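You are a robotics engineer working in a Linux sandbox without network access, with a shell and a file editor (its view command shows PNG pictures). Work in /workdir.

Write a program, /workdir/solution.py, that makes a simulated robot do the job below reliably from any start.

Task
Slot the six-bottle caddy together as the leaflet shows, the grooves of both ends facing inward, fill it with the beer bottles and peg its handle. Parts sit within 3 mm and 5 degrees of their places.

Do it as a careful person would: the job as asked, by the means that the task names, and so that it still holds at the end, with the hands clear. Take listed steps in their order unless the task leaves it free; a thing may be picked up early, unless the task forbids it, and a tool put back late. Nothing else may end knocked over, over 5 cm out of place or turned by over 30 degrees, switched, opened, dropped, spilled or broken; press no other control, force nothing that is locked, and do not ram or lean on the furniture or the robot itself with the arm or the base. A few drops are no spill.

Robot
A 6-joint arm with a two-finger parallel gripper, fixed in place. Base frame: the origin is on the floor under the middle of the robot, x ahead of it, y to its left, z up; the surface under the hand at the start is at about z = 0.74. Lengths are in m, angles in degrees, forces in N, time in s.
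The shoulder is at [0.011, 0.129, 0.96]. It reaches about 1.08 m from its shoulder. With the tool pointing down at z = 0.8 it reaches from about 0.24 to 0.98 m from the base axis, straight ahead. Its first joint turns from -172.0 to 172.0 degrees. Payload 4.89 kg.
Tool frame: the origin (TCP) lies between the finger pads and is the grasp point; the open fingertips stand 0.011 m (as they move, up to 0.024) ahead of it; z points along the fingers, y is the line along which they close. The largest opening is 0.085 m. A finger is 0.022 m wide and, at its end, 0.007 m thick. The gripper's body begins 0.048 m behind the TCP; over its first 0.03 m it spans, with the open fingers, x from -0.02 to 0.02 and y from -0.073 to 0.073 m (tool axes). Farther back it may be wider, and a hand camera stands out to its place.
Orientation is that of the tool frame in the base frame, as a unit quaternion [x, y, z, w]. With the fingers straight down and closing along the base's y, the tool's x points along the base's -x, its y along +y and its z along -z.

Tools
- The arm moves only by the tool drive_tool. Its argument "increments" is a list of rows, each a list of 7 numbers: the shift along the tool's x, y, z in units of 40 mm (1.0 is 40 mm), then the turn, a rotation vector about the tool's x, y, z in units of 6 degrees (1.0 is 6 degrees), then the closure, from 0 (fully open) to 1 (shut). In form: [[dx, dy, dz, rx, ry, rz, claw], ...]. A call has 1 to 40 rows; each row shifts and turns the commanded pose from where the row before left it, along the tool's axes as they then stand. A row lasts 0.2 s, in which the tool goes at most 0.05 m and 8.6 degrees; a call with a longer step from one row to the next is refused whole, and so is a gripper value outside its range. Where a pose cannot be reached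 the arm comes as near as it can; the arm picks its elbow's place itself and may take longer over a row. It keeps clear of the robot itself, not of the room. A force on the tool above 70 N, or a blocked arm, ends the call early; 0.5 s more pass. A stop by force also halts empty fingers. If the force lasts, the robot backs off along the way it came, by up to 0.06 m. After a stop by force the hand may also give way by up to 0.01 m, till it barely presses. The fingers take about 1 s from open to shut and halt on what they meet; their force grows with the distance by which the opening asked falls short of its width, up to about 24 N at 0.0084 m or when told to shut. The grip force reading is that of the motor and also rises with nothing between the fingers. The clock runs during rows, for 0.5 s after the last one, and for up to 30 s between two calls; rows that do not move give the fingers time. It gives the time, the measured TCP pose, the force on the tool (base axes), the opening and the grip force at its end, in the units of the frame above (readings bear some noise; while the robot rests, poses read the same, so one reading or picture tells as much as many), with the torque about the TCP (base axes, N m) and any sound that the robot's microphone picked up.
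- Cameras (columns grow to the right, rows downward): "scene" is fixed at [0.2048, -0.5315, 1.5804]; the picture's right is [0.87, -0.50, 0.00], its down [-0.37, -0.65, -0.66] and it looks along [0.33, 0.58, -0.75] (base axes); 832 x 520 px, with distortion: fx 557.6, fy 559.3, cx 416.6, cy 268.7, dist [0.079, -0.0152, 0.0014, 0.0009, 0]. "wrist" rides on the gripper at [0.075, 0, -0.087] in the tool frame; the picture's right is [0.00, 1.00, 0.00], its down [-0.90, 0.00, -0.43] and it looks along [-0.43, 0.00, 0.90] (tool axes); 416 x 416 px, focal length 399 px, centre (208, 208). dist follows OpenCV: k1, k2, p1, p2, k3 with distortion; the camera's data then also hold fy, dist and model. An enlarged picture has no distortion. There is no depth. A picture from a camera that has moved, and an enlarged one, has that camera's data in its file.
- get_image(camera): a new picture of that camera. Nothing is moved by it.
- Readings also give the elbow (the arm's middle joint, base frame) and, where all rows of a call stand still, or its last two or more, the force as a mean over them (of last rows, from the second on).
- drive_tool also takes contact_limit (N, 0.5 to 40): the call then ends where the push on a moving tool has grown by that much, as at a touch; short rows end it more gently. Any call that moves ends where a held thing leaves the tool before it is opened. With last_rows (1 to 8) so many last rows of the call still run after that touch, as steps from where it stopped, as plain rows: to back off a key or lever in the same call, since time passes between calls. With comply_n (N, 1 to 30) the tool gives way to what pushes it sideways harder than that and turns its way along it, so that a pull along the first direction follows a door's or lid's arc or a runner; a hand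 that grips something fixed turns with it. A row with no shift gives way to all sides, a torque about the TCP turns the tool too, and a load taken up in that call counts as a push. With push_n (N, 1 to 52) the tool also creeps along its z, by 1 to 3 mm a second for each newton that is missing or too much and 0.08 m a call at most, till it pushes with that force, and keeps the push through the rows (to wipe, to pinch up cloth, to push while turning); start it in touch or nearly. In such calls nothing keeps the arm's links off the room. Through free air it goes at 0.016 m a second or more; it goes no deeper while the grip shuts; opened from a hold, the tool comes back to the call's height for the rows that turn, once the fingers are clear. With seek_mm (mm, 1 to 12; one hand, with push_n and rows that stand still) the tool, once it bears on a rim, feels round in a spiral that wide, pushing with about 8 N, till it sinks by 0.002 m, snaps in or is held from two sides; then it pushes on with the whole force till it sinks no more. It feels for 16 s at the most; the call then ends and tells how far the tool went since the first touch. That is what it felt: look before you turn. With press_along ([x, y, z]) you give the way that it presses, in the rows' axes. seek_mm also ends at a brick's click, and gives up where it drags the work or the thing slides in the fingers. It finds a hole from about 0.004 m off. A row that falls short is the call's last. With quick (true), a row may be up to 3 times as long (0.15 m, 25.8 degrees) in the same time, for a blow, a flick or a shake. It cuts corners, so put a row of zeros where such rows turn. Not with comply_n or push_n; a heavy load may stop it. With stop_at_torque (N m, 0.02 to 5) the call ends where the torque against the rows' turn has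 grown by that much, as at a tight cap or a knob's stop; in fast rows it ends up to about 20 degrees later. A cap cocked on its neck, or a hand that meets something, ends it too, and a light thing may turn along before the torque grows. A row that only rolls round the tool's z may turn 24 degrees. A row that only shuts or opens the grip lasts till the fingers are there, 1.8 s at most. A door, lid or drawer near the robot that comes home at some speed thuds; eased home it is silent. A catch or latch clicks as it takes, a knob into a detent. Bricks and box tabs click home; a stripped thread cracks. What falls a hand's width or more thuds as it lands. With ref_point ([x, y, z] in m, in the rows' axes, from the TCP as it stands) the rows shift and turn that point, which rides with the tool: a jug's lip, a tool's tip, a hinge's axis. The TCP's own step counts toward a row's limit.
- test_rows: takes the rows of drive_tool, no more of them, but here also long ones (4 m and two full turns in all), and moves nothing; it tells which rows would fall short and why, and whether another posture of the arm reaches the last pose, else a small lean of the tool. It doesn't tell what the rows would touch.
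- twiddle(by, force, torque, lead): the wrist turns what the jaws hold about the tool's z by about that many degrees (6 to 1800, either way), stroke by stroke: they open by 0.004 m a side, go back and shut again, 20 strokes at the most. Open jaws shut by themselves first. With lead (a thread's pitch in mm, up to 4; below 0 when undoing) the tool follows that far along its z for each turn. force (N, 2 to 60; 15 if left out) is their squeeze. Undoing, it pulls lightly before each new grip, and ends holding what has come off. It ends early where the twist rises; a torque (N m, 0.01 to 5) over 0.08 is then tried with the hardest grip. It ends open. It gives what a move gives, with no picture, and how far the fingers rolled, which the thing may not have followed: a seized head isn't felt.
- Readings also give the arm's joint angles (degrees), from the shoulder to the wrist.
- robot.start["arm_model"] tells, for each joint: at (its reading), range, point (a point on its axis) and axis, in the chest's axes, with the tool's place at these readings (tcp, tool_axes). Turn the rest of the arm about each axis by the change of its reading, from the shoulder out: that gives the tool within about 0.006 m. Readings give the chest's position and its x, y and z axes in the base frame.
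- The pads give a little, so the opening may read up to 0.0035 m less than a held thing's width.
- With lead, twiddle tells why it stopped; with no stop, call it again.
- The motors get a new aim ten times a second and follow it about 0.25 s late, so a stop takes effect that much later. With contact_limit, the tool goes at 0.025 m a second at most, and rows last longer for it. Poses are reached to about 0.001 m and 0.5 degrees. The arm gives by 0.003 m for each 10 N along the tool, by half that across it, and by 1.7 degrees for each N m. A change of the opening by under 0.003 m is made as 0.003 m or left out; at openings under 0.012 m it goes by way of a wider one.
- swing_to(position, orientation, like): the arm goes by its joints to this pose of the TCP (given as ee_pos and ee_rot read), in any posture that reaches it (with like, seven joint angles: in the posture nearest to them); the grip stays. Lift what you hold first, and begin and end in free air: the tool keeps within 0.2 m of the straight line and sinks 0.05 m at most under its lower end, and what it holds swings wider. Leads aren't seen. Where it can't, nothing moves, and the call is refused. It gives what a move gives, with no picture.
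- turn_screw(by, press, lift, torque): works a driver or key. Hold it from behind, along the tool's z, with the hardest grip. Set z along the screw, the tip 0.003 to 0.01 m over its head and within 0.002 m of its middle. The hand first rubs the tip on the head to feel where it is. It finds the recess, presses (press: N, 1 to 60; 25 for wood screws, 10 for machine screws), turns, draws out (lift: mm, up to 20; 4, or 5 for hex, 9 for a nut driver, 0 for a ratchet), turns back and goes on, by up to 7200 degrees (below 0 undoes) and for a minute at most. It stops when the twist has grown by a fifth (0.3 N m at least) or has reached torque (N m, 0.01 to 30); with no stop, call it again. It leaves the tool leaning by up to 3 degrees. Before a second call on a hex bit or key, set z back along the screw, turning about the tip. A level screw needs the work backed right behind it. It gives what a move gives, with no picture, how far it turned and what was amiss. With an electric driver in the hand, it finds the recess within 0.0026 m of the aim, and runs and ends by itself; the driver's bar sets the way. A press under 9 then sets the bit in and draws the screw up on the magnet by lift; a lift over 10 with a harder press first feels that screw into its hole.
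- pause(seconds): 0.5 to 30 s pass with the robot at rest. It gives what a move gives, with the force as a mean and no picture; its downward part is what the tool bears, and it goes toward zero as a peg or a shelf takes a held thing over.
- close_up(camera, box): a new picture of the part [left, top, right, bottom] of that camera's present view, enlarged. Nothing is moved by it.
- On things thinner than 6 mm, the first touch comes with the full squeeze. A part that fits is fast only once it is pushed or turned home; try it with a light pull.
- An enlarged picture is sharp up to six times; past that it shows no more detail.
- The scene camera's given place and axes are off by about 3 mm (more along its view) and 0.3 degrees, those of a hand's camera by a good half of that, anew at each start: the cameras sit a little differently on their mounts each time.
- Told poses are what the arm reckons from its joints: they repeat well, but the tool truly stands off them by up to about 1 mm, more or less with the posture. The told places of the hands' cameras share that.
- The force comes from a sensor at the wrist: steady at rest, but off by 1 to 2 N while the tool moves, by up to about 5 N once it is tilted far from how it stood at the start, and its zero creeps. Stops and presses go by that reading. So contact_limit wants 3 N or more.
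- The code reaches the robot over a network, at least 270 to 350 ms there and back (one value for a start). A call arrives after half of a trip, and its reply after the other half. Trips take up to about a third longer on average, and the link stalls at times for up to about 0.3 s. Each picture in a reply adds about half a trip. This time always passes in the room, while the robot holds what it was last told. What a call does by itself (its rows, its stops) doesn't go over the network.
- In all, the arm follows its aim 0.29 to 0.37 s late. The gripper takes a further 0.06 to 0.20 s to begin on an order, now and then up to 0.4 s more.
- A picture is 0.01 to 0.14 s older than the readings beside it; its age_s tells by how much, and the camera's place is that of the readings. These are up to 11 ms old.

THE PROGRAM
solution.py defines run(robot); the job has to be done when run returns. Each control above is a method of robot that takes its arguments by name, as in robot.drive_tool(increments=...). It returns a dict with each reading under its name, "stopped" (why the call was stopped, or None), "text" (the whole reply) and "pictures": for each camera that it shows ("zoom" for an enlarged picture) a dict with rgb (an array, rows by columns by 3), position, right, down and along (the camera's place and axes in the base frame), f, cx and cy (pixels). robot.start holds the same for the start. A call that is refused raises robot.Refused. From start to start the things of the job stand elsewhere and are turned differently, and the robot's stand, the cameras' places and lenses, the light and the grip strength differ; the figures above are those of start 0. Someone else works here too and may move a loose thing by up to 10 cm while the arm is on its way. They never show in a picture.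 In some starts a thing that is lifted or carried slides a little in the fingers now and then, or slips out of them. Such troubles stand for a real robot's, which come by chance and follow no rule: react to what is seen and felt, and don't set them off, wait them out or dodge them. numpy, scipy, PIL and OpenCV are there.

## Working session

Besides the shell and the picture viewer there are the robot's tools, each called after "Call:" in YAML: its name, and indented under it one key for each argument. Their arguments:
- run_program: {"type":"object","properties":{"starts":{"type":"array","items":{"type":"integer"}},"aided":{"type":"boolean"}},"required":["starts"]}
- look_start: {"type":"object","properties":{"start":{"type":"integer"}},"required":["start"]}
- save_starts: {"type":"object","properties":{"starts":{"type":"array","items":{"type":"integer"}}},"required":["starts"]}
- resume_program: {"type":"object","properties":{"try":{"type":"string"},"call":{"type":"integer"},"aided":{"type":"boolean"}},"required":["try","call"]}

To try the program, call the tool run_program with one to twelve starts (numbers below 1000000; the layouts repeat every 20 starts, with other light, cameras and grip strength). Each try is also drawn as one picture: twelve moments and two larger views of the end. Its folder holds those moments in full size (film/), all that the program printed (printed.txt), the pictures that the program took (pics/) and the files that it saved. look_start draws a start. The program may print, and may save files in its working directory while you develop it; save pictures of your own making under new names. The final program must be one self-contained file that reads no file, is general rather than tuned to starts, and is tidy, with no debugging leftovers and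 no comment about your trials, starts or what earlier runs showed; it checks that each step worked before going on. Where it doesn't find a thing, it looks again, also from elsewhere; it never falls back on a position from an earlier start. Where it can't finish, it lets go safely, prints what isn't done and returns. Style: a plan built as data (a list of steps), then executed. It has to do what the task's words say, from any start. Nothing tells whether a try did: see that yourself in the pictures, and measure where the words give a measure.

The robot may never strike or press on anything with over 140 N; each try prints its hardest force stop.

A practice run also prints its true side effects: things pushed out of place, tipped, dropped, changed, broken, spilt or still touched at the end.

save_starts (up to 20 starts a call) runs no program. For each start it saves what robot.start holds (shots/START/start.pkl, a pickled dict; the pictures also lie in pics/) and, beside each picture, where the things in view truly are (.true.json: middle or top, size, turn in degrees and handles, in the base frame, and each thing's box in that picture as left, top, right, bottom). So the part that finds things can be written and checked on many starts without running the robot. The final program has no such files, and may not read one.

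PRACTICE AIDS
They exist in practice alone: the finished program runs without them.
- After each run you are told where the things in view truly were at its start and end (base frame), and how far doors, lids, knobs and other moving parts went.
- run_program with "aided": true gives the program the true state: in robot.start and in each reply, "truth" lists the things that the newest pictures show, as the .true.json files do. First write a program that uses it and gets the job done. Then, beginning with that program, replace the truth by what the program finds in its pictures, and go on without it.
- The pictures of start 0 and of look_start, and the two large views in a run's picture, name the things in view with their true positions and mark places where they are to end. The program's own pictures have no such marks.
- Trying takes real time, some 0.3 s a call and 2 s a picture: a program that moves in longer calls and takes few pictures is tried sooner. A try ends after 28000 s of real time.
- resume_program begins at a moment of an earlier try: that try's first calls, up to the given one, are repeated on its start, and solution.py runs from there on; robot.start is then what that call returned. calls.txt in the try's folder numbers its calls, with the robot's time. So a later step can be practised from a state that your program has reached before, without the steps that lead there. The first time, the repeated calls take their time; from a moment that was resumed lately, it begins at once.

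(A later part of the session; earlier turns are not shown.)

Call:
run_program:
  starts: [241,261,281,230,231,232,233,234,235,236]

```text
start 241: the program ran to its end; ended at 1390 s after 704 calls; force stops 0; side effects: none; picture: runs/058_start241/film.png
truly, at the start (base frame, m): caddy floor middle [0.765, 0.198, 0.749], turned -171.0 degrees; caddy end middle [0.782, 0.608, 0.854], turned -90.0 degrees; handle peg middle [0.672, -0.032, 0.766], turned 90.0 degrees; caddy end middle [0.782, -0.236, 0.854], turned 90.0 degrees; handle peg middle [0.772, -0.032, 0.766], turned 90.0 degrees; maple slat middle [0.764, 0.524, 0.765], turned 0.0 degrees; maple slat middle [0.764, 0.422, 0.765], turned 0.0 degrees; red slat middle [0.764, 0.558, 0.765], turned 0.0 degrees; red slat middle [0.764, 0.456, 0.765], turned 0.0 degrees; maple slat middle [0.764, 0.388, 0.765], turned 0.0 degrees; maple slat middle [0.764, 0.49, 0.765], turned 0.0 degrees; long divider middle [0.585, 0.49, 0.784], turned -90.0 degrees; short divider middle [0.629, 0.563, 0.781], turned -90.0 degrees; short divider middle [0.629, 0.417, 0.781], turned -90.0 degrees; small beer bottle middle [0.622, -0.092, 0.837], turned -150.0 degrees; small beer bottle middle [0.722, -0.092, 0.837], turned -125.0 degrees
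truly, at the end (base frame, m): caddy floor middle [0.765, 0.198, 0.749], turned -171.0 degrees; caddy end middle [0.664, 0.182, 0.852], turned 9.0 degrees; handle peg middle [0.651, 0.179, 0.952], turned 129.0 degrees; caddy end middle [0.867, 0.213, 0.852], turned -171.0 degrees; handle peg middle [0.881, 0.217, 0.952], turned -6.0 degrees; red slat middle [0.755, 0.263, 0.8], turned 8.0 degrees; maple slat middle [0.755, 0.263, 0.828], turned 9.0 degrees; maple slat middle [0.755, 0.263, 0.772], turned 9.0 degrees; long divider middle [0.765, 0.198, 0.785], turned -171.0 degrees; short divider middle [0.732, 0.194, 0.788], turned -82.0 degrees; short divider middle [0.798, 0.204, 0.788], turned 98.0 degrees; small beer bottle middle [0.693, 0.22, 0.841], turned -111.0 degrees; small beer bottle middle [0.759, 0.231, 0.841], turned -86.0 degrees; small beer bottle middle [0.826, 0.242, 0.841], turned -61.0 degrees; small beer bottle middle [0.703, 0.155, 0.841], turned -36.0 degrees; small beer bottle middle [0.77, 0.165, 0.841], turned -11.0 degrees
done

start 261: the program ran to its end; ended at 1516 s after 733 calls; force stops 0; side effects: none; picture: runs/058_start261/film.png
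truly, at the start (base frame, m): caddy floor middle [0.765, 0.198, 0.749], turned -171.0 degrees; caddy end middle [0.782, 0.608, 0.854], turned -90.0 degrees; handle peg middle [0.672, -0.032, 0.766], turned 90.0 degrees; caddy end middle [0.782, -0.236, 0.854], turned 90.0 degrees; handle peg middle [0.772, -0.032, 0.766], turned 90.0 degrees; maple slat middle [0.764, 0.524, 0.765], turned 0.0 degrees; maple slat middle [0.764, 0.422, 0.765], turned 0.0 degrees; red slat middle [0.764, 0.558, 0.765], turned 0.0 degrees; red slat middle [0.764, 0.456, 0.765], turned 0.0 degrees; maple slat middle [0.764, 0.388, 0.765], turned 0.0 degrees; maple slat middle [0.764, 0.49, 0.765], turned 0.0 degrees; long divider middle [0.585, 0.49, 0.784], turned -90.0 degrees; short divider middle [0.629, 0.563, 0.781], turned -90.0 degrees; short divider middle [0.629, 0.417, 0.781], turned -90.0 degrees; small beer bottle middle [0.622, -0.092, 0.837], turned -150.0 degrees; small beer bottle middle [0.722, -0.092, 0.837], turned -125.0 degrees
truly, at the end (base frame, m): caddy floor middle [0.765, 0.197, 0.749], turned -172.0 degrees; caddy end middle [0.664, 0.183, 0.852], turned 8.0 degrees; handle peg middle [0.649, 0.18, 0.952], turned 129.0 degrees; caddy end middle [0.867, 0.212, 0.852], turned -172.0 degrees; handle peg middle [0.88, 0.213, 0.952], turned -6.0 degrees; maple slat middle [0.774, 0.132, 0.772], turned 8.0 degrees; maple slat middle [0.774, 0.132, 0.828], turned 8.0 degrees; red slat middle [0.774, 0.132, 0.8], turned 8.0 degrees; red slat middle [0.755, 0.262, 0.8], turned 8.0 degrees; maple slat middle [0.755, 0.262, 0.828], turned 8.0 degrees; maple slat middle [0.755, 0.263, 0.772], turned 8.0 degrees; long divider middle [0.765, 0.197, 0.785], turned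 -172.0 degrees; short divider middle [0.733, 0.192, 0.788], turned -82.0 degrees; short divider middle [0.798, 0.202, 0.788], turned 98.0 degrees; small beer bottle middle [0.693, 0.22, 0.841], turned -112.0 degrees; small beer bottle middle [0.76, 0.23, 0.841], turned -87.0 degrees
done

start 281: the program ran to its end; ended at 1486 s after 732 calls; force stops 0; side effects: none; picture: runs/058_start281/film.png
truly, at the start (base frame, m): caddy floor middle [0.765, 0.198, 0.749], turned -171.0 degrees; caddy end middle [0.782, 0.608, 0.854], turned -90.0 degrees; handle peg middle [0.672, -0.032, 0.766], turned 90.0 degrees; caddy end middle [0.782, -0.236, 0.854], turned 90.0 degrees; handle peg middle [0.772, -0.032, 0.766], turned 90.0 degrees; maple slat middle [0.764, 0.524, 0.765], turned 0.0 degrees; maple slat middle [0.764, 0.422, 0.765], turned 0.0 degrees; red slat middle [0.764, 0.558, 0.765], turned 0.0 degrees; red slat middle [0.764, 0.456, 0.765], turned 0.0 degrees; maple slat middle [0.764, 0.388, 0.765], turned 0.0 degrees; maple slat middle [0.764, 0.49, 0.765], turned 0.0 degrees; long divider middle [0.585, 0.49, 0.784], turned -90.0 degrees; short divider middle [0.629, 0.563, 0.781], turned -90.0 degrees; short divider middle [0.629, 0.417, 0.781], turned -90.0 degrees; small beer bottle middle [0.622, -0.092, 0.837], turned -150.0 degrees; small beer bottle middle [0.722, -0.092, 0.837], turned -125.0 degrees
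truly, at the end (base frame, m): caddy floor middle [0.764, 0.197, 0.749], turned -171.0 degrees; caddy end middle [0.663, 0.182, 0.852], turned 9.0 degrees; handle peg middle [0.649, 0.179, 0.952], turned 128.0 degrees; caddy end middle [0.865, 0.213, 0.852], turned -171.0 degrees; handle peg middle [0.88, 0.214, 0.952], turned -7.0 degrees; maple slat middle [0.775, 0.132, 0.772], turned 9.0 degrees; maple slat middle [0.774, 0.132, 0.828], turned 9.0 degrees; red slat middle [0.774, 0.132, 0.8], turned 9.0 degrees; red slat middle [0.754, 0.262, 0.8], turned 9.0 degrees; maple slat middle [0.754, 0.262, 0.828], turned 9.0 degrees; maple slat middle [0.755, 0.262, 0.772], turned 9.0 degrees; long divider middle [0.765, 0.197, 0.785], turned -171.0 degrees; short divider middle [0.732, 0.193, 0.788], turned -81.0 degrees; short divider middle [0.798, 0.203, 0.788], turned 99.0 degrees; small beer bottle middle [0.692, 0.219, 0.841], turned -111.0 degrees; small beer bottle middle [0.76, 0.23, 0.841], turned -86.0 degrees
done

start 230: the program ran to its end; ended at 1577 s after 762 calls; force stops 0; side effects: none; picture: runs/058_start230/film.png
truly, at the start (base frame, m): caddy floor middle [0.75, 0.135, 0.749], turned -97.0 degrees; caddy end middle [0.732, 0.558, 0.854], turned -90.0 degrees; handle peg middle [0.609, -0.091, 0.766], turned 89.0 degrees; caddy end middle [0.717, -0.296, 0.854], turned 89.0 degrees; handle peg middle [0.709, -0.092, 0.766], turned 89.0 degrees; maple slat middle [0.714, 0.474, 0.765], turned 0.0 degrees; maple slat middle [0.714, 0.372, 0.765], turned 0.0 degrees; red slat middle [0.714, 0.508, 0.765], turned 0.0 degrees; red slat middle [0.714, 0.406, 0.765], turned 0.0 degrees; maple slat middle [0.714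, 0.338, 0.765], turned 0.0 degrees; maple slat middle [0.714, 0.44, 0.765], turned 0.0 degrees; long divider middle [0.535, 0.44, 0.784], turned -90.0 degrees; short divider middle [0.579, 0.513, 0.781], turned -90.0 degrees; short divider middle [0.579, 0.367, 0.781], turned -90.0 degrees; small beer bottle middle [0.558, -0.151, 0.837], turned -151.0 degrees; small beer bottle middle [0.658, -0.152, 0.837], turned -126.0 degrees
truly, at the end (base frame, m): caddy floor middle [0.75, 0.134, 0.749], turned -98.0 degrees; caddy end middle [0.736, 0.033, 0.852], turned 82.0 degrees; handle peg middle [0.734, 0.019, 0.952], turned 128.0 degrees; caddy end middle [0.763, 0.236, 0.852], turned -98.0 degrees; handle peg middle [0.765, 0.25, 0.952], turned 97.0 degrees; maple slat middle [0.815, 0.125, 0.828], turned 82.0 degrees; red slat middle [0.684, 0.143, 0.8], turned 82.0 degrees; maple slat middle [0.684, 0.143, 0.828], turned 83.0 degrees; maple slat middle [0.685, 0.143, 0.772], turned 82.0 degrees; long divider middle [0.75, 0.134, 0.785], turned 82.0 degrees; short divider middle [0.746, 0.101, 0.788], turned 172.0 degrees; short divider middle [0.754, 0.167, 0.788], turned 172.0 degrees; small beer bottle middle [0.708, 0.072, 0.841], turned 174.0 degrees; small beer bottle middle [0.716, 0.138, 0.841], turned -103.0 degrees; small beer bottle middle [0.725, 0.204, 0.841], turned -14.0 degrees; small beer bottle middle [0.774, 0.063, 0.841], turned 7.0 degrees
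done

start 231: the program ran to its end; ended at 1769 s after 819 calls; force stops 0; side effects: none; picture: runs/058_start231/film.png
truly, at the start (base frame, m): caddy floor middle [0.76, 0.034, 0.749], turned -95.0 degrees; caddy end middle [0.782, 0.458, 0.854], turned -90.0 degrees; handle peg middle [0.793, -0.413, 0.762], turned -49.0 degrees; caddy end middle [0.782, -0.386, 0.854], turned 90.0 degrees; handle peg middle [0.596, -0.447, 0.746], turned 9.0 degrees; maple slat middle [0.764, 0.374, 0.765], turned 0.0 degrees; maple slat middle [0.764, 0.272, 0.765], turned 0.0 degrees; red slat middle [0.764, 0.408, 0.765], turned 0.0 degrees; red slat middle [0.764, 0.306, 0.765], turned 0.0 degrees; maple slat middle [0.764, 0.238, 0.765], turned 0.0 degrees; maple slat middle [0.764, 0.34, 0.765], turned 0.0 degrees; long divider middle [0.585, 0.34, 0.784], turned -90.0 degrees; short divider middle [0.629, 0.413, 0.781], turned -90.0 degrees; short divider middle [0.629, 0.267, 0.781], turned -90.0 degrees; small beer bottle middle [0.622, -0.242, 0.837], turned -150.0 degrees; small beer bottle middle [0.722, -0.242, 0.837], turned -125.0 degrees
truly, at the end (base frame, m): caddy floor middle [0.76, 0.034, 0.749], turned -95.0 degrees; caddy end middle [0.769, 0.136, 0.852], turned -95.0 degrees; handle peg middle [0.769, 0.149, 0.952], turned -16.0 degrees; caddy end middle [0.751, -0.068, 0.852], turned 85.0 degrees; handle peg middle [0.749, -0.083, 0.952], turned 96.0 degrees; maple slat middle [0.826, 0.028, 0.828], turned -95.0 degrees; red slat middle [0.695, 0.04, 0.8], turned -95.0 degrees; maple slat middle [0.695, 0.04, 0.828], turned -95.0 degrees; maple slat middle [0.695, 0.04, 0.772], turned -95.0 degrees; long divider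 middle [0.76, 0.034, 0.785], turned 85.0 degrees; short divider middle [0.757, 0.001, 0.788], turned 175.0 degrees; short divider middle [0.763, 0.068, 0.788], turned 175.0 degrees; small beer bottle middle [0.72, -0.031, 0.841], turned 179.0 degrees; small beer bottle middle [0.727, 0.037, 0.841], turned -103.0 degrees; small beer bottle middle [0.732, 0.104, 0.841], turned -15.0 degrees; small beer bottle middle [0.787, -0.037, 0.841], turned 10.0 degrees
Trying again: the bottle slipped out of the fingers.
17 521 the bottle slipped out of the fingers
Trying again: the peg is not where it was.
20 678 the peg is not where it was
Trying again: the peg is not where it was.
21 742 the peg is not where it was
done

start 232: the program ran to its end; ended at 1638 s after 798 calls; force stops 0; side effects: none; picture: runs/058_start232/film.png
truly, at the start (base frame, m): caddy floor middle [0.7, 0.037, 0.749], turned -80.0 degrees; caddy end middle [0.732, 0.458, 0.854], turned -90.0 degrees; handle peg middle [0.628, -0.194, 0.766], turned 92.0 degrees; caddy end middle [0.744, -0.395, 0.854], turned 92.0 degrees; handle peg middle [0.728, -0.191, 0.766], turned 92.0 degrees; maple slat middle [0.714, 0.374, 0.765], turned 0.0 degrees; maple slat middle [0.714, 0.272, 0.765], turned 0.0 degrees; red slat middle [0.714, 0.408, 0.765], turned 0.0 degrees; red slat middle [0.714, 0.306, 0.765], turned 0.0 degrees; maple slat middle [0.714, 0.238, 0.765], turned 0.0 degrees; maple slat middle [0.714, 0.34, 0.765], turned 0.0 degrees; long divider middle [0.535, 0.34, 0.784], turned -90.0 degrees; short divider middle [0.579, 0.413, 0.781], turned -90.0 degrees; short divider middle [0.579, 0.267, 0.781], turned -90.0 degrees; small beer bottle middle [0.58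, -0.255, 0.837], turned -148.0 degrees; small beer bottle middle [0.68, -0.253, 0.837], turned -123.0 degrees
truly, at the end (base frame, m): caddy floor middle [0.7, 0.036, 0.749], turned -80.0 degrees; caddy end middle [0.718, -0.065, 0.852], turned 100.0 degrees; handle peg middle [0.679, 0.151, 0.952], turned 115.0 degrees; caddy end middle [0.682, 0.137, 0.852], turned -80.0 degrees; handle peg middle [0.72, -0.079, 0.952], turned 145.0 degrees; maple slat middle [0.635, 0.024, 0.772], turned -80.0 degrees; maple slat middle [0.635, 0.024, 0.828], turned -80.0 degrees; red slat middle [0.635, 0.024, 0.8], turned -80.0 degrees; maple slat middle [0.765, 0.047, 0.828], turned -80.0 degrees; long divider middle [0.7, 0.036, 0.785], turned 100.0 degrees; short divider middle [0.694, 0.07, 0.788], turned -170.0 degrees; short divider middle [0.705, 0.004, 0.788], turned -170.0 degrees; small beer bottle middle [0.72, 0.109, 0.841], turned 162.0 degrees; small beer bottle middle [0.732, 0.044, 0.841], turned -115.0 degrees; small beer bottle middle [0.745, -0.026, 0.841], turned -147.0 degrees; small beer bottle middle [0.654, 0.097, 0.841], turned 55.0 degrees
Trying again: the maple slat slipped out of the fingers.
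4 136 the maple slat slipped out of the fingers
Trying again: the bottle slipped out of the fingers.
17 580 the bottle slipped out of the fingers
Trying again: the handle and the ends do not sit in their places.
22 784 the handle and the ends do not sit in their places
done

start 233: the program ran to its end; ended at 1537 s after 746 calls; force stops 0; side effects: none; picture: runs/058_start233/film.png
truly, at the start (base frame, m): caddy floor middle [0.591, 0.142, 0.749], turned -4.0 degrees; caddy end middle [0.657, 0.549, 0.854], turned -100.0 degrees; handle peg middle [0.37, -0.1, 0.746], turned -97.0 degrees; caddy end middle [0.632, -0.286, 0.854], turned 90.0 degrees; handle peg middle [0.622, -0.082, 0.766], turned 90.0 degrees; maple slat middle [0.625, 0.469, 0.765], turned -10.0 degrees; maple slat middle [0.608, 0.369, 0.765], turned -10.0 degrees; red slat middle [0.631, 0.503, 0.765], turned -10.0 degrees; red slat middle [0.614, 0.402, 0.765], turned -10.0 degrees; maple slat middle [0.602, 0.335, 0.765], turned -10.0 degrees; maple slat middle [0.619, 0.436, 0.765], turned -10.0 degrees; long divider middle [0.443, 0.466, 0.784], turned -100.0 degrees; short divider middle [0.499, 0.53, 0.781], turned -100.0 degrees; short divider middle [0.474, 0.386, 0.781], turned -100.0 degrees; small beer bottle middle [0.472, -0.142, 0.837], turned -150.0 degrees; small beer bottle middle [0.572, -0.142, 0.837], turned -125.0 degrees
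truly, at the end (base frame, m): caddy floor middle [0.591, 0.142, 0.749], turned -4.0 degrees; caddy end middle [0.694, 0.135, 0.852], turned 176.0 degrees; handle peg middle [0.476, 0.151, 0.952], turned 5.0 degrees; caddy end middle [0.49, 0.15, 0.852], turned -4.0 degrees; handle peg middle [0.708, 0.133, 0.952], turned -139.0 degrees; maple slat middle [0.587, 0.077, 0.828], turned -4.0 degrees; red slat middle [0.597, 0.208, 0.8], turned -4.0 degrees; maple slat middle [0.597, 0.208, 0.828], turned -4.0 degrees; maple slat middle [0.597, 0.208, 0.772], turned -4.0 degrees; long divider middle [0.592, 0.142, 0.785], turned 176.0 degrees; short divider middle [0.558, 0.145, 0.788], turned -94.0 degrees; short divider middle [0.625, 0.139, 0.788], turned 86.0 degrees; small beer bottle middle [0.527, 0.181, 0.841], turned -125.0 degrees; small beer bottle middle [0.594, 0.176, 0.841], turned -100.0 degrees; small beer bottle middle [0.661, 0.171, 0.841], turned -74.0 degrees; small beer bottle middle [0.522, 0.115, 0.841], turned -48.0 degrees
Trying again: the peg is not where it was.
21 664 the peg is not where it was
Trying again: no way to bring the peg to its place.
21 694 no way to bring the peg to its place
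done

start 234: the program ran to its end; ended at 1708 s after 800 calls; force stops 0; side effects: none; picture: runs/058_start234/film.png
truly, at the start (base frame, m): caddy floor middle [0.701, 0.119, 0.749], turned -89.0 degrees; caddy end middle [0.711, 0.555, 0.854], turned -92.0 degrees; handle peg middle [0.585, -0.098, 0.766], turned 92.0 degrees; caddy end middle [0.701, -0.299, 0.854], turned 92.0 degrees; handle peg middle [0.684, -0.095, 0.766], turned 92.0 degrees; maple slat middle [0.691, 0.472, 0.765], turned -2.0 degrees; maple slat middle [0.688, 0.37, 0.765], turned -2.0 degrees; red slat middle [0.692, 0.506, 0.765], turned -2.0 degrees; red slat middle [0.689, 0.404, 0.765], turned -2.0 degrees; maple slat middle [0.687, 0.336, 0.765], turned -2.0 degrees; maple slat middle [0.69, 0.438, 0.765], turned -2.0 degrees; long divider middle [0.511, 0.443, 0.784], turned -92.0 degrees; short divider middle [0.557, 0.514, 0.781], turned -92.0 degrees; short divider middle [0.553, 0.369, 0.781], turned -92.0 degrees; small beer bottle middle [0.537, -0.16, 0.837], turned -148.0 degrees; small beer bottle middle [0.637, -0.157, 0.837], turned -123.0 degrees
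truly, at the end (base frame, m): caddy floor middle [0.701, 0.119, 0.749], turned -89.0 degrees; caddy end middle [0.699, 0.221, 0.852], turned -89.0 degrees; handle peg middle [0.703, 0.001, 0.952], turned 137.0 degrees; caddy end middle [0.704, 0.016, 0.852], turned 91.0 degrees; handle peg middle [0.698, 0.235, 0.952], turned 106.0 degrees; maple slat middle [0.767, 0.12, 0.828], turned -89.0 degrees; red slat middle [0.636, 0.117, 0.8], turned -89.0 degrees; maple slat middle [0.636, 0.117, 0.828], turned -89.0 degrees; maple slat middle [0.636, 0.117, 0.772], turned -89.0 degrees; long divider middle [0.702, 0.119, 0.785], turned 91.0 degrees; short divider middle [0.702, 0.085, 0.788], turned -178.0 degrees; short divider middle [0.701, 0.152, 0.788], turned 2.0 degrees; small beer bottle middle [0.67, 0.052, 0.841], turned -178.0 degrees; small beer bottle middle [0.668, 0.118, 0.841], turned -93.0 degrees; small beer bottle middle [0.666, 0.185, 0.841], turned -9.0 degrees; small beer bottle middle [0.737, 0.053, 0.841], turned 17.0 degrees
Trying again: no clear way for the hand.
3 84 no clear way for the hand
Trying again: the long divider slipped out of the fingers.
9 268 the long divider slipped out of the fingers
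Trying again: no way to bring the long divider to its place.
9 280 no way to bring the long divider to its place
Trying again: no way to bring the long divider to its place.
9 328 no way to bring the long divider to its place
done

start 235: the program ran to its end; ended at 1476 s after 726 calls; force stops 0; side effects: none; picture: runs/058_start235/film.png
truly, at the start (base frame, m): caddy floor middle [0.773, 0.065, 0.749], turned 174.0 degrees; caddy end middle [0.806, 0.494, 0.854], turned -104.0 degrees; handle peg middle [0.644, -0.144, 0.766], turned 90.0 degrees; caddy end middle [0.755, -0.348, 0.854], turned 90.0 degrees; handle peg middle [0.744, -0.144, 0.766], turned 90.0 degrees; maple slat middle [0.769, 0.417, 0.765], turned -14.0 degrees; maple slat middle [0.744, 0.318, 0.765], turned -14.0 degrees; red slat middle [0.777, 0.45, 0.765], turned -14.0 degrees; red slat middle [0.752, 0.351, 0.765], turned -14.0 degrees; maple slat middle [0.736, 0.285, 0.765], turned -14.0 degrees; maple slat middle [0.76, 0.384, 0.765], turned -14.0 degrees; long divider middle [0.587, 0.427, 0.784], turned -104.0 degrees; short divider middle [0.647, 0.487, 0.781], turned -104.0 degrees; short divider middle [0.612, 0.345, 0.781], turned -104.0 degrees; small beer bottle middle [0.595, -0.204, 0.837], turned -150.0 degrees; small beer bottle middle [0.695, -0.204, 0.837], turned -125.0 degrees
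truly, at the end (base frame, m): caddy floor middle [0.773, 0.065, 0.749], turned 174.0 degrees; caddy end middle [0.671, 0.076, 0.852], turned -6.0 degrees; handle peg middle [0.656, 0.078, 0.952], turned 114.0 degrees; caddy end middle [0.875, 0.054, 0.852], turned 174.0 degrees; handle peg middle [0.888, 0.052, 0.952], turned -141.0 degrees; maple slat middle [0.766, 0.0, 0.772], turned -6.0 degrees; maple slat middle [0.766, 0.0, 0.828], turned -6.0 degrees; red slat middle [0.766, 0.0, 0.8], turned -6.0 degrees; red slat middle [0.779, 0.131, 0.8], turned -6.0 degrees; maple slat middle [0.78, 0.131, 0.828], turned -6.0 degrees; maple slat middle [0.78, 0.13, 0.772], turned -6.0 degrees; long divider middle [0.773, 0.065, 0.785], turned 174.0 degrees; short divider middle [0.739, 0.069, 0.788], turned 84.0 degrees; short divider middle [0.806, 0.061, 0.788], turned 84.0 degrees; small beer bottle middle [0.709, 0.105, 0.841], turned -127.0 degrees; small beer bottle middle [0.776, 0.099, 0.841], turned -101.0 degrees
done

start 236: the program ran to its end; ended at 1512 s after 731 calls; force stops 0; side effects: none; picture: runs/058_start236/film.png
truly, at the start (base frame, m): caddy floor middle [0.71, 0.184, 0.749], turned -93.0 degrees; caddy end middle [0.736, 0.605, 0.854], turned -96.0 degrees; handle peg middle [0.607, -0.042, 0.766], turned 91.0 degrees; caddy end middle [0.722, -0.244, 0.854], turned 91.0 degrees; handle peg middle [0.707, -0.04, 0.766], turned 91.0 degrees; maple slat middle [0.709, 0.523, 0.765], turned -6.0 degrees; maple slat middle [0.699, 0.421, 0.765], turned -6.0 degrees; red slat middle [0.713, 0.557, 0.765], turned -6.0 degrees; red slat middle [0.702, 0.455, 0.765], turned -6.0 degrees; maple slat middle [0.695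, 0.388, 0.765], turned -6.0 degrees; maple slat middle [0.706, 0.489, 0.765], turned -6.0 degrees; long divider middle [0.528, 0.508, 0.784], turned -96.0 degrees; short divider middle [0.579, 0.576, 0.781], turned -96.0 degrees; short divider middle [0.564, 0.431, 0.781], turned -96.0 degrees; small beer bottle middle [0.559, -0.104, 0.837], turned -149.0 degrees; small beer bottle middle [0.658, -0.101, 0.837], turned -124.0 degrees
truly, at the end (base frame, m): caddy floor middle [0.712, 0.184, 0.749], turned -93.0 degrees; caddy end middle [0.707, 0.082, 0.852], turned 87.0 degrees; handle peg middle [0.706, 0.068, 0.952], turned 132.0 degrees; caddy end middle [0.716, 0.286, 0.852], turned -93.0 degrees; handle peg middle [0.717, 0.301, 0.952], turned 102.0 degrees; maple slat middle [0.777, 0.181, 0.828], turned 87.0 degrees; red slat middle [0.646, 0.187, 0.8], turned 87.0 degrees; maple slat middle [0.646, 0.187, 0.828], turned 87.0 degrees; maple slat middle [0.646, 0.187, 0.772], turned -93.0 degrees; small beer bottle middle [0.675, 0.118, 0.841], turned 177.0 degrees; small beer bottle middle [0.678, 0.186, 0.841], turned -98.0 degrees; small beer bottle middle [0.681, 0.252, 0.841], turned -12.0 degrees; small beer bottle middle [0.742, 0.116, 0.841], turned 12.0 degrees; small beer bottle middle [0.745, 0.182, 0.841], turned -23.0 degrees; oak handle bar middle [0.711, 0.184, 0.936], turned 87.0 degrees
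Trying again: the handle is not where it was.
22 717 the handle is not where it was
done
```

```bash
cd /workdir; for d in runs/058_*; do echo $d; awk '/^STEP 20/,0' $d/log.txt | grep -E '^  (choose|feel|placed|holes|sits|handle)|TROUBLE' | cut -c1-130; done
```

```text
runs/058_start230
  choose [708.17 -92.91 787.44] grip [0] roll 10
  feel [] level 15.5 left 6.3 miss [-0.63  0.19  6.29] felt [0. 0. 0. 0. 0. 0.]
  placed [-0.56  0.51  0.01 -0.   -0.    0.  ] floor [748.52 133.46 758.22   0.02  -0.01  82.31]
  choose [608.34 -89.86 788.21] grip [0] roll 7
  feel [] level 15.5 left 6.5 miss [ 0.1  -0.24  6.49] felt [0. 0. 0. 0. 0. 0.]
  placed [ 0.    0.61 -0.01 -0.   -0.    0.  ] floor [749.09 132.76 758.19   0.01  -0.02  82.19]
  handle [733, 735, 737] [-0.69  0.46  0.53  0.08  0.   -0.13] [0.75 0.79 0.68] [0.47 0.6 ]
  holes [1.03 0.76] [-1.16  0.53  0.04  0.08  0.03 -0.15]
  holes [0.71 0.4 ] [[-1.16  1.05 -0.02]]
  handle [753, 755, 757] [ 0.01 -0.42  0.24  0.13 -0.   -0.01] [0.6  0.85 0.69] [0.41 0.78]
  holes [0.87 0.8 ] [ 0.4  -0.39  0.04  0.14  0.02 -0.05]
runs/058_start231
  choose [ 772.43 -182.71  787.36] grip [0] roll 5
TROUBLE 678 Missing('the peg is not where it was')
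  choose [ 793.14 -413.17  783.54] grip [0] roll 13
  feel [0] level 15.5 left 14.0 miss [-0.06  0.04 13.98] felt [0. 0. 0. 0. 0. 0.]
  feel [0] level 15.5 left 13.9 miss [ 0.51  0.19 13.86] felt [-0.33 -0.2  -0.    0.    0.    0.11]
  feel [] level 15.5 left 6.5 miss [ 0.36 -0.06  6.49] felt [ 0.67 -0.46  0.    0.    0.   -0.05]
  placed [-0.05 -1.   -0.02 -0.    0.    0.  ] floor [759.55  33.12 758.38   0.02  -0.02  85.02]
  choose [ 670.39 -183.04  788.18] grip [0] roll 1
TROUBLE 742 Missing('the peg is not where it was')
  choose [ 599.13 -468.59  746.76] grip [1] roll 17
  feel [] level 15.5 left 6.7 miss [-0.56  0.07  6.72] felt [0. 0. 0. 0. 0. 0.]
  placed [ 0.45 -0.2   0.17  0.    0.    0.  ] floor [759.91  34.01 758.74  -0.02   0.03  84.93]
  handle [791, 793, 795] [-0.62 -0.43  0.57 -0.1   0.    0.26] [0.64 0.95 0.73] [0.31 0.38]
  holes [-0.18 -0.33] [-1.63 -0.52  0.03 -0.09  0.01  0.3 ]
  holes [-0.65 -0.55] [[-1.63 -0.05  0.03]]
  handle [810, 812, 814] [-0.22 -0.88  0.56 -0.09  0.    0.05] [0.71 0.94 0.87] [-0.24  0.61]
  holes [-0.84 -0.44] [-0.29 -0.96  0.04 -0.09  0.    0.07]
runs/058_start232
  choose [ 726.08 -192.21  788.92] grip [0] roll 1
  feel [] level 15.5 left 6.6 miss [ 0.14 -0.49  6.65] felt [0. 0. 0. 0. 0. 0.]
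  placed [-0.17 -0.29  0.02  0.   -0.   -0.  ] floor [699.06  34.62 758.71  -0.03   0.01 -80.01]
  choose [ 626.77 -193.59  788.87] grip [0] roll -3
  feel [] level 15.5 left 6.1 miss [-0.27 -0.09  6.11] felt [0. 0. 0. 0. 0. 0.]
  placed [-0.05 -0.66 -0.02 -0.    0.   -0.  ] floor [698.46  35.31 758.68  -0.03  -0.   -79.79]
  handle [759, 761, 763] [ 1.9   0.27  0.23 -0.04 -0.   -0.08] [0.73 0.51 0.52] [ 0.32 -0.24]
  holes [-0.03 -0.31] [ 1.11  0.11 -0.06 -0.04 -0.03 -0.06]
  holes [-0.14 -0.85] [[ 1.11 -0.12  0.02]]
  handle [778, 780, 782] [-0.24 -1.41  0.6  -0.03  0.    0.  ] [0.66 0.57 0.55] [-0.13 -0.11]
  holes [ 0.13 -0.35] [-0.7  -1.21  0.   -0.03 -0.01 -0.02]
TROUBLE 784 Trouble('the handle and the ends do not sit in their places')
  handle [789, 791, 793] [ 0.17 -0.71  0.18 -0.06  0.    0.04] [0.66 0.5  0.55] [-0.08  0.04]
  holes [-0.06 -0.32] [-0.69 -0.83 -0.   -0.06 -0.02  0.02]
runs/058_start233
  choose [620.5  -82.29 787.88] grip [0] roll 7
  feel [0] level 15.5 left 15.3 miss [-0.19 -1.04 15.25] felt [0. 0. 0. 0. 0. 0.]
  feel [0] level 15.5 left 15.5 miss [-0.54 -0.85 15.48] felt [-0.14  0.19 -0.    0.    0.   -0.07]
  feel [] level 15.5 left 6.6 miss [-0.17 -0.29  6.59] felt [ 0.61  0.16 -0.    0.    0.    0.03]
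  placed [0.14 0.34 0.04 0.   0.   0.  ] floor [591.1  142.   758.49  -0.    -0.    -4.35]
  choose [519.84 -80.71 788.86] grip [0] roll 3
TROUBLE 664 Missing('the peg is not where it was')
TROUBLE 694 Awkward('no way to bring the peg to its place')
  choose [346.95 -97.39 747.08] grip [2] roll 151
  choose [583.55 -92.87 768.72] grip [1] roll 8
  feel [] level 15.5 left 6.4 miss [-0.05  0.2   6.41] felt [0. 0. 0. 0. 0. 0.]
  placed [0.36 0.54 0.03 0.   0.   0.  ] floor [590.7  141.6  758.64   0.     0.01  -4.36]
  handle [737, 739, 741] [ 0.55 -0.01  0.11  0.11  0.   -0.04] [0.95 0.66 0.78] [-0.26  0.17]
  holes [-0.02  0.2 ] [ 0.62  0.    0.04  0.11 -0.01 -0.02]
runs/058_start234
  choose [684.95 -95.23 787.66] grip [0] roll 6
  feel [] level 15.5 left 6.2 miss [ 0.03 -0.37  6.23] felt [0. 0. 0. 0. 0. 0.]
  placed [-0.27  0.03 -0.06 -0.    0.   -0.  ] floor [702.16 118.16 758.29   0.    -0.01  91.56]
  choose [585.11 -97.52 788.56] grip [0] roll 3
  feel [] level 15.5 left 6.7 miss [-0.35 -0.13  6.74] felt [0. 0. 0. 0. 0. 0.]
  placed [-0.15  0.16 -0.03  0.   -0.   -0.  ] floor [702.37 117.56 758.09   0.01  -0.03  91.22]
  handle [791, 793, 795] [-1.07 -0.34  0.08 -0.08  0.    0.28] [0.62 0.6  0.48] [-0.32  0.14]
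  holes [-0.14 -0.28] [-0.58 -0.89 -0.06 -0.08  0.    0.29]
runs/058_start235
  choose [ 744.38 -143.81  787.11] grip [0] roll 7
  feel [0] level 15.5 left 15.1 miss [-0.54  0.06 15.14] felt [0. 0. 0. 0. 0. 0.]
  feel [] level 15.5 left 6.3 miss [ 0.52 -0.04  6.31] felt [-0.18 -0.4   0.    0.    0.    0.  ]
  placed [ 0.16 -0.87  0.    0.    0.   -0.  ] floor [772.25  65.43 758.2   -0.02   0.04  -6.37]
  choose [ 644.37 -141.53  787.89] grip [0] roll 4
  feel [] level 15.5 left 6.2 miss [0.27 0.02 6.19] felt [0. 0. 0. 0. 0. 0.]
  placed [ 0.47  0.31  0.01  0.   -0.    0.  ] floor [771.54  64.69 758.14   0.01  -0.01  -6.29]
  handle [698, 700, 702] [ 1.61  0.68 -0.08 -0.16 -0.   -0.2 ] [0.9  0.55 0.93] [-0.03  0.17]
  holes [-0.06  0.08] [ 1.66  0.46 -0.02 -0.17  0.   -0.18]
  holes [-0.13 -0.31] [[ 1.66  0.23 -0.02]]
  handle [717, 719, 721] [-1.39 -0.26  0.52 -0.08 -0.   -0.22] [0.85 0.61 0.92] [-0.88  0.07]
  holes [-1.11 -0.23] [-0.91 -0.23 -0.04 -0.09 -0.04 -0.2 ]
runs/058_start236
  choose [707.41 -38.3  787.82] grip [0] roll 12
  feel [] level 15.5 left 5.9 miss [ 0.32 -0.05  5.87] felt [0. 0. 0. 0. 0. 0.]
  placed [ 0.22  0.24 -0.   -0.    0.   -0.  ] floor [710.6  184.91 758.84   0.02   0.04  87.41]
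  choose [606.94 -40.13 789.02] grip [0] roll 10
  feel [] level 15.5 left 5.5 miss [-0.21  0.93  5.52] felt [0. 0. 0. 0. 0. 0.]
  placed [ 0.63  0.98  0.06 -0.    0.    0.  ] floor [711.21 184.82 758.95   0.02   0.03  87.22]
  handle [705, 707, 709] [ 1.56  0.93  0.5   0.06 -0.    0.14] [0.65 0.76 0.58] [0.25 0.2 ]
  holes [ 0.32 -0.22] [ 1.59  0.94  0.09  0.06 -0.01  0.11]
TROUBLE 717 Missing('the handle is not where it was')
  handle [722, 724, 726] [ 1.64  0.15  0.22  0.05  0.   -0.04] [0.59 0.65 0.49] [0.12 0.07]
  holes [ 0.21 -0.13] [-0.51  0.19 -0.01  0.05  0.03 -0.03]
runs/058_start241
  choose [772.67 -31.96 787.68] grip [0] roll -12
  feel [] level 15.5 left 6.5 miss [-0.07 -0.01  6.53] felt [0. 0. 0. 0. 0. 0.]
  placed [-0.32 -0.13 -0.06 -0.01  0.    0.  ] floor [766.27 198.75 758.02   0.01   0.02   8.58]
  choose [673.19 -29.92 788.5 ] grip [0] roll 15
  feel [] level 15.5 left 6.4 miss [ 0.33 -0.37  6.35] felt [0. 0. 0. 0. 0. 0.]
  placed [0.72 0.2  0.03 0.   0.   0.  ] floor [766.17 197.7  758.22   0.01  -0.01   8.67]
  handle [695, 697, 699] [ 1.36 -0.03  0.31 -0.06  0.    0.26] [0.97 0.66 0.97] [-0.51 -0.09]
  holes [-0.08 -0.56] [ 0.87 -0.26 -0.03 -0.08 -0.    0.25]
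runs/058_start261
  choose [772.25 -31.92 787.36] grip [0] roll -13
  feel [] level 15.5 left 6.4 miss [-0.09  0.3   6.41] felt [0. 0. 0. 0. 0. 0.]
  placed [ 0.44  0.19  0.02 -0.    0.    0.  ] floor [764.86 196.42 758.21  -0.02  -0.01   8.37]
  choose [671.89 -31.26 788.72] grip [0] roll 14
  feel [] level 15.5 left 7.1 miss [-0.34 -0.03  7.1 ] felt [0. 0. 0. 0. 0. 0.]
  placed [ 0.69  0.25  0.03  0.   -0.   -0.  ] floor [764.71 196.92 758.12  -0.     0.02   8.37]
  handle [705, 707, 709] [ 1.64 -0.28  0.57 -0.11 -0.   -0.02] [0.98 0.79 0.97] [-0.09 -0.74]
  holes [ 0.41 -0.36] [ 1.62 -0.07  0.01 -0.1  -0.03 -0.  ]
  holes [0.57 0.2 ] [[1.63 0.05 0.09]]
  handle [724, 726, 728] [-0.7  -0.41  0.83 -0.12 -0.    0.1 ] [0.97 0.73 0.98] [-0.25 -0.28]
  holes [0.13 0.08] [-0.11 -0.42  0.04 -0.13 -0.01  0.1 ]
runs/058_start281
  choose [772.41 -32.53 788.22] grip [0] roll -13
  feel [] level 15.5 left 6.1 miss [-0.12 -0.53  6.12] felt [0. 0. 0. 0. 0. 0.]
  placed [-0.19 -0.19 -0.01 -0.    0.   -0.  ] floor [764.85 196.43 758.04  -0.02  -0.02   8.77]
  choose [672.39 -31.62 788.62] grip [0] roll 14
  feel [] level 15.5 left 6.2 miss [-0.08  0.02  6.18] felt [0. 0. 0. 0. 0. 0.]
  placed [ 0.51  0.34  0.07  0.01 -0.   -0.  ] floor [764.71 197.07 758.35  -0.     0.     8.89]
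  handle [704, 706, 708] [ 1.24 -0.8  -0.14 -0.02  0.    0.18] [0.72 0.57 0.8 ] [0.03 0.45]
  holes [ 0.27 -0.04] [ 1.03 -0.59 -0.1  -0.03 -0.    0.21]
  holes [0.03 0.07] [[ 1.03  0.88 -0.08]]
  handle [723, 725, 727] [-0.26 -0.84  0.19  0.   -0.    0.21] [0.72 0.61 0.78] [-0.56  0.37]
  holes [-0.35 -0.24] [-0.04 -0.78 -0.06 -0.01 -0.03  0.19]
```

```bash
cd /workdir; awk '/^STEP 3 /,/^STEP 4 /' runs/058_start234/log.txt | cut -c1-200 | head -30; cat > /tmp/m10.py <<'E'
import numpy as np
D={241:(765,198,-171.3,(664,182),(867,213),(651,179),(881,217)),261:(765,197,-171.7,(664,183),(867,212),(649,180),(880,213)),
281:(764,197,-171.3,(663,182),(865,213),(649,179),(880,214)),230:(750,134,-97.6,(736,33),(763,236),(734,19),(765,250)),
231:(760,34,-95,(769,136),(751,-68),(769,149),(749,-83)),232:(700,36,-80,(718,-65),(682,137),(679,151),(720,-79)),
233:(591,142,-4.2,(694,135),(490,150),(476,151),(708,133)),234:(701,119,-88.7,(699,221),(704,16),(703,1),(698,235)),
235:(773,65,174,(671,76),(875,54),(656,78),(888,52)),236:(712,184,-92.6,(707,82),(716,286),(706,68),(717,301))}
for s,(x,y,a,*P) in D.items():
    a=np.radians(a); R=np.array([[np.cos(a),np.sin(a)],[-np.sin(a),np.cos(a)]]); L=(np.array(P)-[x,y])@R.T
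    E=L-np.c_[np.sign(L[:,0])*[102.3,102.3,116.7,116.7],np.zeros(4)]
    print(s,'handle %.1f'%E[2:,0].mean(),'ends, pegs',np.linalg.norm(E,axis=1).round(1))
E
python3 /tmp/m10.py
```

```text
STEP 3 maple slat call 83 real 287 cpu 45
  choose [691.74 470.97 779.53] grip [0] roll 29
   d84 t228 r1 [702.8  16.3 983.6] F [-0.4  0.7 -0.3] M [ 0.01 -0.01 -0.01] w21.6    
TROUBLE 84 Trouble('no clear way for the hand')
   d87 t230 r1 [702.8  16.3 983.6] F [-0.2  0.8 -0.2] M [ 0.   -0.01 -0.02] w21.6    
   d88 t233 r10 [ 702.9   16.3 1028.3] F [-0.3  0.2 -0.3] M [-0.   -0.02 -0.01] w21.6 {'contact_limit': 10}   
  choose [691.74 470.97 779.53] grip [0] roll 29
   d89 t242 r36 [664.3 472.1 833. ] F [0.1 0.3 0.5] M [ 0.   -0.01  0.  ] w21.6    
  fit [90, 91] [-0.55  0.24  0.04 -0.    0.01  0.09] sup [0.99 0.81] [302 865] 0.2s
  fit [92] [-0.26  0.08 -0.01  0.    0.    0.07] sup [0.98] [173] 0.0s
   d93 t246 r10 [663.5 472.4 786.8] F [-0.4  0.1  0.1] M [ 0.   -0.01  0.01] w21.6 {'contact_limit': 6}   
  fit [94] [-1.11  0.08 -0.02  0.    0.    0.2 ] sup [0.98] [141] 0.1s
   d95 t249 r1 [663.5 472.5 786.8] F [-0.5  0.1  0.3] M [ 0.02  0.   -0.  ] w6.1    
   d96 t250 r4 [663.2 472.2 802.8] F [-0.2  0.2 -0.3] M [-0. -0. -0.] w6.1    
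   d98 t260 r38 [ 757.1   94.6 1016. ] F [-0.3  1.1  0.4] M [-0.02 -0.01  0.01] w6.1    
  fit [99, 100] [-0.18 -0.56  0.19 -0.03  0.02  0.06] [-1.36 -0.07 -0.22 -0.01 -0.06  0.01] sup [0.97 0.87 0.96 0.95] [307 692  82 106] 0.2s
   d101 t265 r15 [767.9  92.9 901.9] F [-0.2  0.1 -0.2] M [-0.01 -0.02  0.02] w6.1    
  fit [102, 103] [ 0.03  0.43 -0.26 -0.03 -0.01 -0.05] [ 0.03 -0.24  0.01  0.    0.03 -0.02] sup [0.95 0.93 0.91 0.94] [181 692  84  63] 0.2s
   d104 t269 r6 [767.4  92.3 888.2] F [-0.2  0.4  0.2] M [-0.   -0.02  0.  ] w6.1    
   d105 t271 r4 [767.2  94.  889.4] F [-0.6  0.4  0.2] M [-0.   -0.    0.01] w6.1    
   d106 t273 r4 [767.   92.6 889.3] F [-0.7  0.5  0.6] M [ 0.01  0.01 -0.  ] w6.1    
   d107 t274 r4 [767.   92.6 889.3] F [-0.5  0.6  0.2] M [ 0.01 -0.01  0.01] w6.1    
   d108 t276 r4 [767.   92.7 889.2] F [-0.4  0.2 -0.3] M [-0.01 -0.02 -0.  ] w6.1    
   d109 t278 r4 [768.   93.4 889.2] F [-0.4  0.1  0.8] M [ 0.   -0.01  0.01] w6.1    
   d110 t280 r4 [767.1  92.2 889.2] F [-0.6  0.4  0.3] M [-0.01 -0.   -0.  ] w6.1    
   d111 t282 r4 [767.6  93.5 889.2] F [-0.4  0.2 -0.1] M [-0.01 -0.   -0.  ] w6.1    
  align 111 [ 0.6  -0.29  0.3   0.59 -0.27 -0.1 ]
   d112 t283 r2 [767.5  93.4 881.3] F [-0.4  0.2  0.2] M [-0.02  0.04 -0.01] w6.1    
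   d113 t285 r2 [767.8  93.6 874.6] F [0.1 0.4 0.6] M [-0.01 -0.    0.02] w6.1    
  feel [] level 90.0 left 80.5 miss [ 0.64 -0.4  80.8   0.64 -0.54 80.13] felt [0. 0. 0. 0. 0. 0.]
241 handle -1.0 ends, pegs [0.5 1.  1.9 1.5]
261 handle 0.6 ends, pegs [0.8 0.8 0.5 1. ]
281 handle -0.4 ends, pegs [0.5 0.5 0.5 0.9]
230 handle -0.4 ends, pegs [0.6 0.8 0.9 0.5]
231 handle 1.1 ends, pegs [0.1 0.1 1.7 1.1]
232 handle -0.1 ends, pegs [0.3 0.3 0.7 0.3]
233 handle 1.0 ends, pegs [1.1 1.1 1.5 0.8]
234 handle 1.0 ends, pegs [0.4 1.  1.5 0.8]
235 handle 1.0 ends, pegs [0.4 0.4 1.2 1.3]
236 handle -0.5 ends, pegs [0.4 0.7 0.9 0.5]
```

```bash
cd /workdir; awk '/^STEP 22/,0' runs/058_start236/log.txt | cut -c1-230; python3 dev/show.py 058_start236 705 707 709 710 717 727
```

```text
STEP 22 check that the handle is centred call 703 real 1552 cpu 136
   d704 t1437 r15 [ 694.9  153.2 1211.3] F [ 0.3 -0.5 -0.1] M [-0.02 -0.01  0.02] w27.5    
   d706 t1443 r24 [ 693.1  216.  1212.1] F [-0.1 -0.7  0.2] M [-0.01 -0.02  0.  ] w27.5    
   d708 t1451 r34 [ 729.5  152.1 1212.3] F [ 0.  -0.1 -0.5] M [-0.02  0.   -0.  ] w27.5    
  handle [705, 707, 709] [ 1.56  0.93  0.5   0.06 -0.    0.14] [0.65 0.76 0.58] [0.25 0.2 ]
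  fit [710, 711] [ 0.08  0.42 -0.    0.01  0.01  0.16] [ 0.04 -0.03  0.01  0.01  0.    0.03] [ 0.08  0.01  0.   -0.02  0.14 -0.02] [ 0.03  0.01  0.09 -0.   -0.01 -0.03] sup [0.74 0.98 0.91 0.95 0.87 0.95 0.55 0.65] [357 374  77 20
  fit [710, 711] [ 0.    0.41 -0.05  0.01  0.01  0.17] [ 0.06 -0.04  0.01  0.01  0.03  0.02] [ 0.07  0.03  0.   -0.02  0.14 -0.02] [-1.15  0.06  0.07 -0.    0.03 -0.01] sup [0.74 0.98 0.9  0.92 0.85 0.95 0.58 0.62] [356 375  77 20
  holes [ 0.32 -0.22] [ 1.59  0.94  0.09  0.06 -0.01  0.11]
   d712 t1465 r38 [ 713.5  252.  1185.6] F [ 0.6 -0.5  0.5] M [-0.02 -0.02  0.01] w27.5    
   d713 t1468 r9 [712.4 251.7 998.9] F [-0.2  0.4  0.5] M [-0.02 -0.01  0.01] w27.5    
  fit [714, 715] [-0.17 -0.15  0.04  0.06  0.01  0.03] [-0.   -0.01  0.    0.01 -0.11  0.  ] [ 0.17 -0.09  0.01 -0.02 -0.02 -0.09] sup [0.61 0.93 0.   0.96 0.93 0.95] [195 499   0 202 182 225] 0.4s
  fit [714, 715] [-0.17 -0.13  0.06  0.05  0.01  0.02] [-0.   -0.01  0.    0.01 -0.11  0.  ] [ 0.18 -0.08  0.01 -0.02 -0.01 -0.08] sup [0.62 0.93 0.   0.96 0.94 0.95] [197 499   0 202 182 225] 0.6s
   d716 t1472 r2 [713.8 251.2 999.4] F [ 0.6 -0.6  0.6] M [-0.02 -0.    0.  ] w27.5    
  fit [717] [ 0.   -0.35 -0.    0.   -0.   -0.19] sup [0.49] [126] 0.0s
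TROUBLE 717 Missing('the handle is not where it was')
   d720 t1475 r1 [713.8 251.2 999.4] F [ 0.2 -0.7  0.3] M [-0.02  0.01  0.  ] w27.5    
   d721 t1484 r37 [ 692.2  153.5 1212.2] F [ 0.5 -0.6  0.5] M [-0.01 -0.    0.01] w27.5    
   d723 t1490 r23 [ 693.3  215.1 1212.6] F [0.3 0.2 0.3] M [-0.01 -0.01  0.01] w27.5    
   d725 t1498 r33 [ 729.4  154.  1211.5] F [-0.3 -0.1 -0.2] M [-0.01  0.01  0.  ] w27.5    
  handle [722, 724, 726] [ 1.64  0.15  0.22  0.05  0.   -0.04] [0.59 0.65 0.49] [0.12 0.07]
  fit [727, 728] [ 0.36 -0.14 -0.03  0.    0.01 -0.  ] [ 0.06 -0.05  0.01  0.02  0.07 -0.01] [ 0.05  0.02  0.   -0.01  0.06 -0.02] [-2.15  0.03 -0.01 -0.    0.03  0.  ] sup [0.73 0.99 0.91 0.96 0.86 0.95 0.4  0.88] [351 372  71 20
  fit [727, 728] [ 0.36 -0.13 -0.03  0.01  0.01  0.  ] [ 0.07 -0.05  0.01  0.01  0.07 -0.  ] [ 0.05  0.02  0.   -0.01  0.06 -0.03] [-2.17  0.03 -0.01 -0.    0.03  0.  ] sup [0.73 0.99 0.91 0.96 0.86 0.94 0.44 0.87] [351 372  71 20
  holes [ 0.21 -0.13] [-0.51  0.19 -0.01  0.05  0.03 -0.03]
END call 728 real 1607 cpu 146
   d729 t1504 r1 [ 729.4  154.1 1211.6] F [-0.3 -0.2 -0.1] M [-0.03  0.    0.  ] w27.5    
   d730 t1511 r29 [ 381.8 -251.7 1147.8] F [-0.2  0.2  0.1] M [-0.02 -0.    0.01] w27.5    
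```

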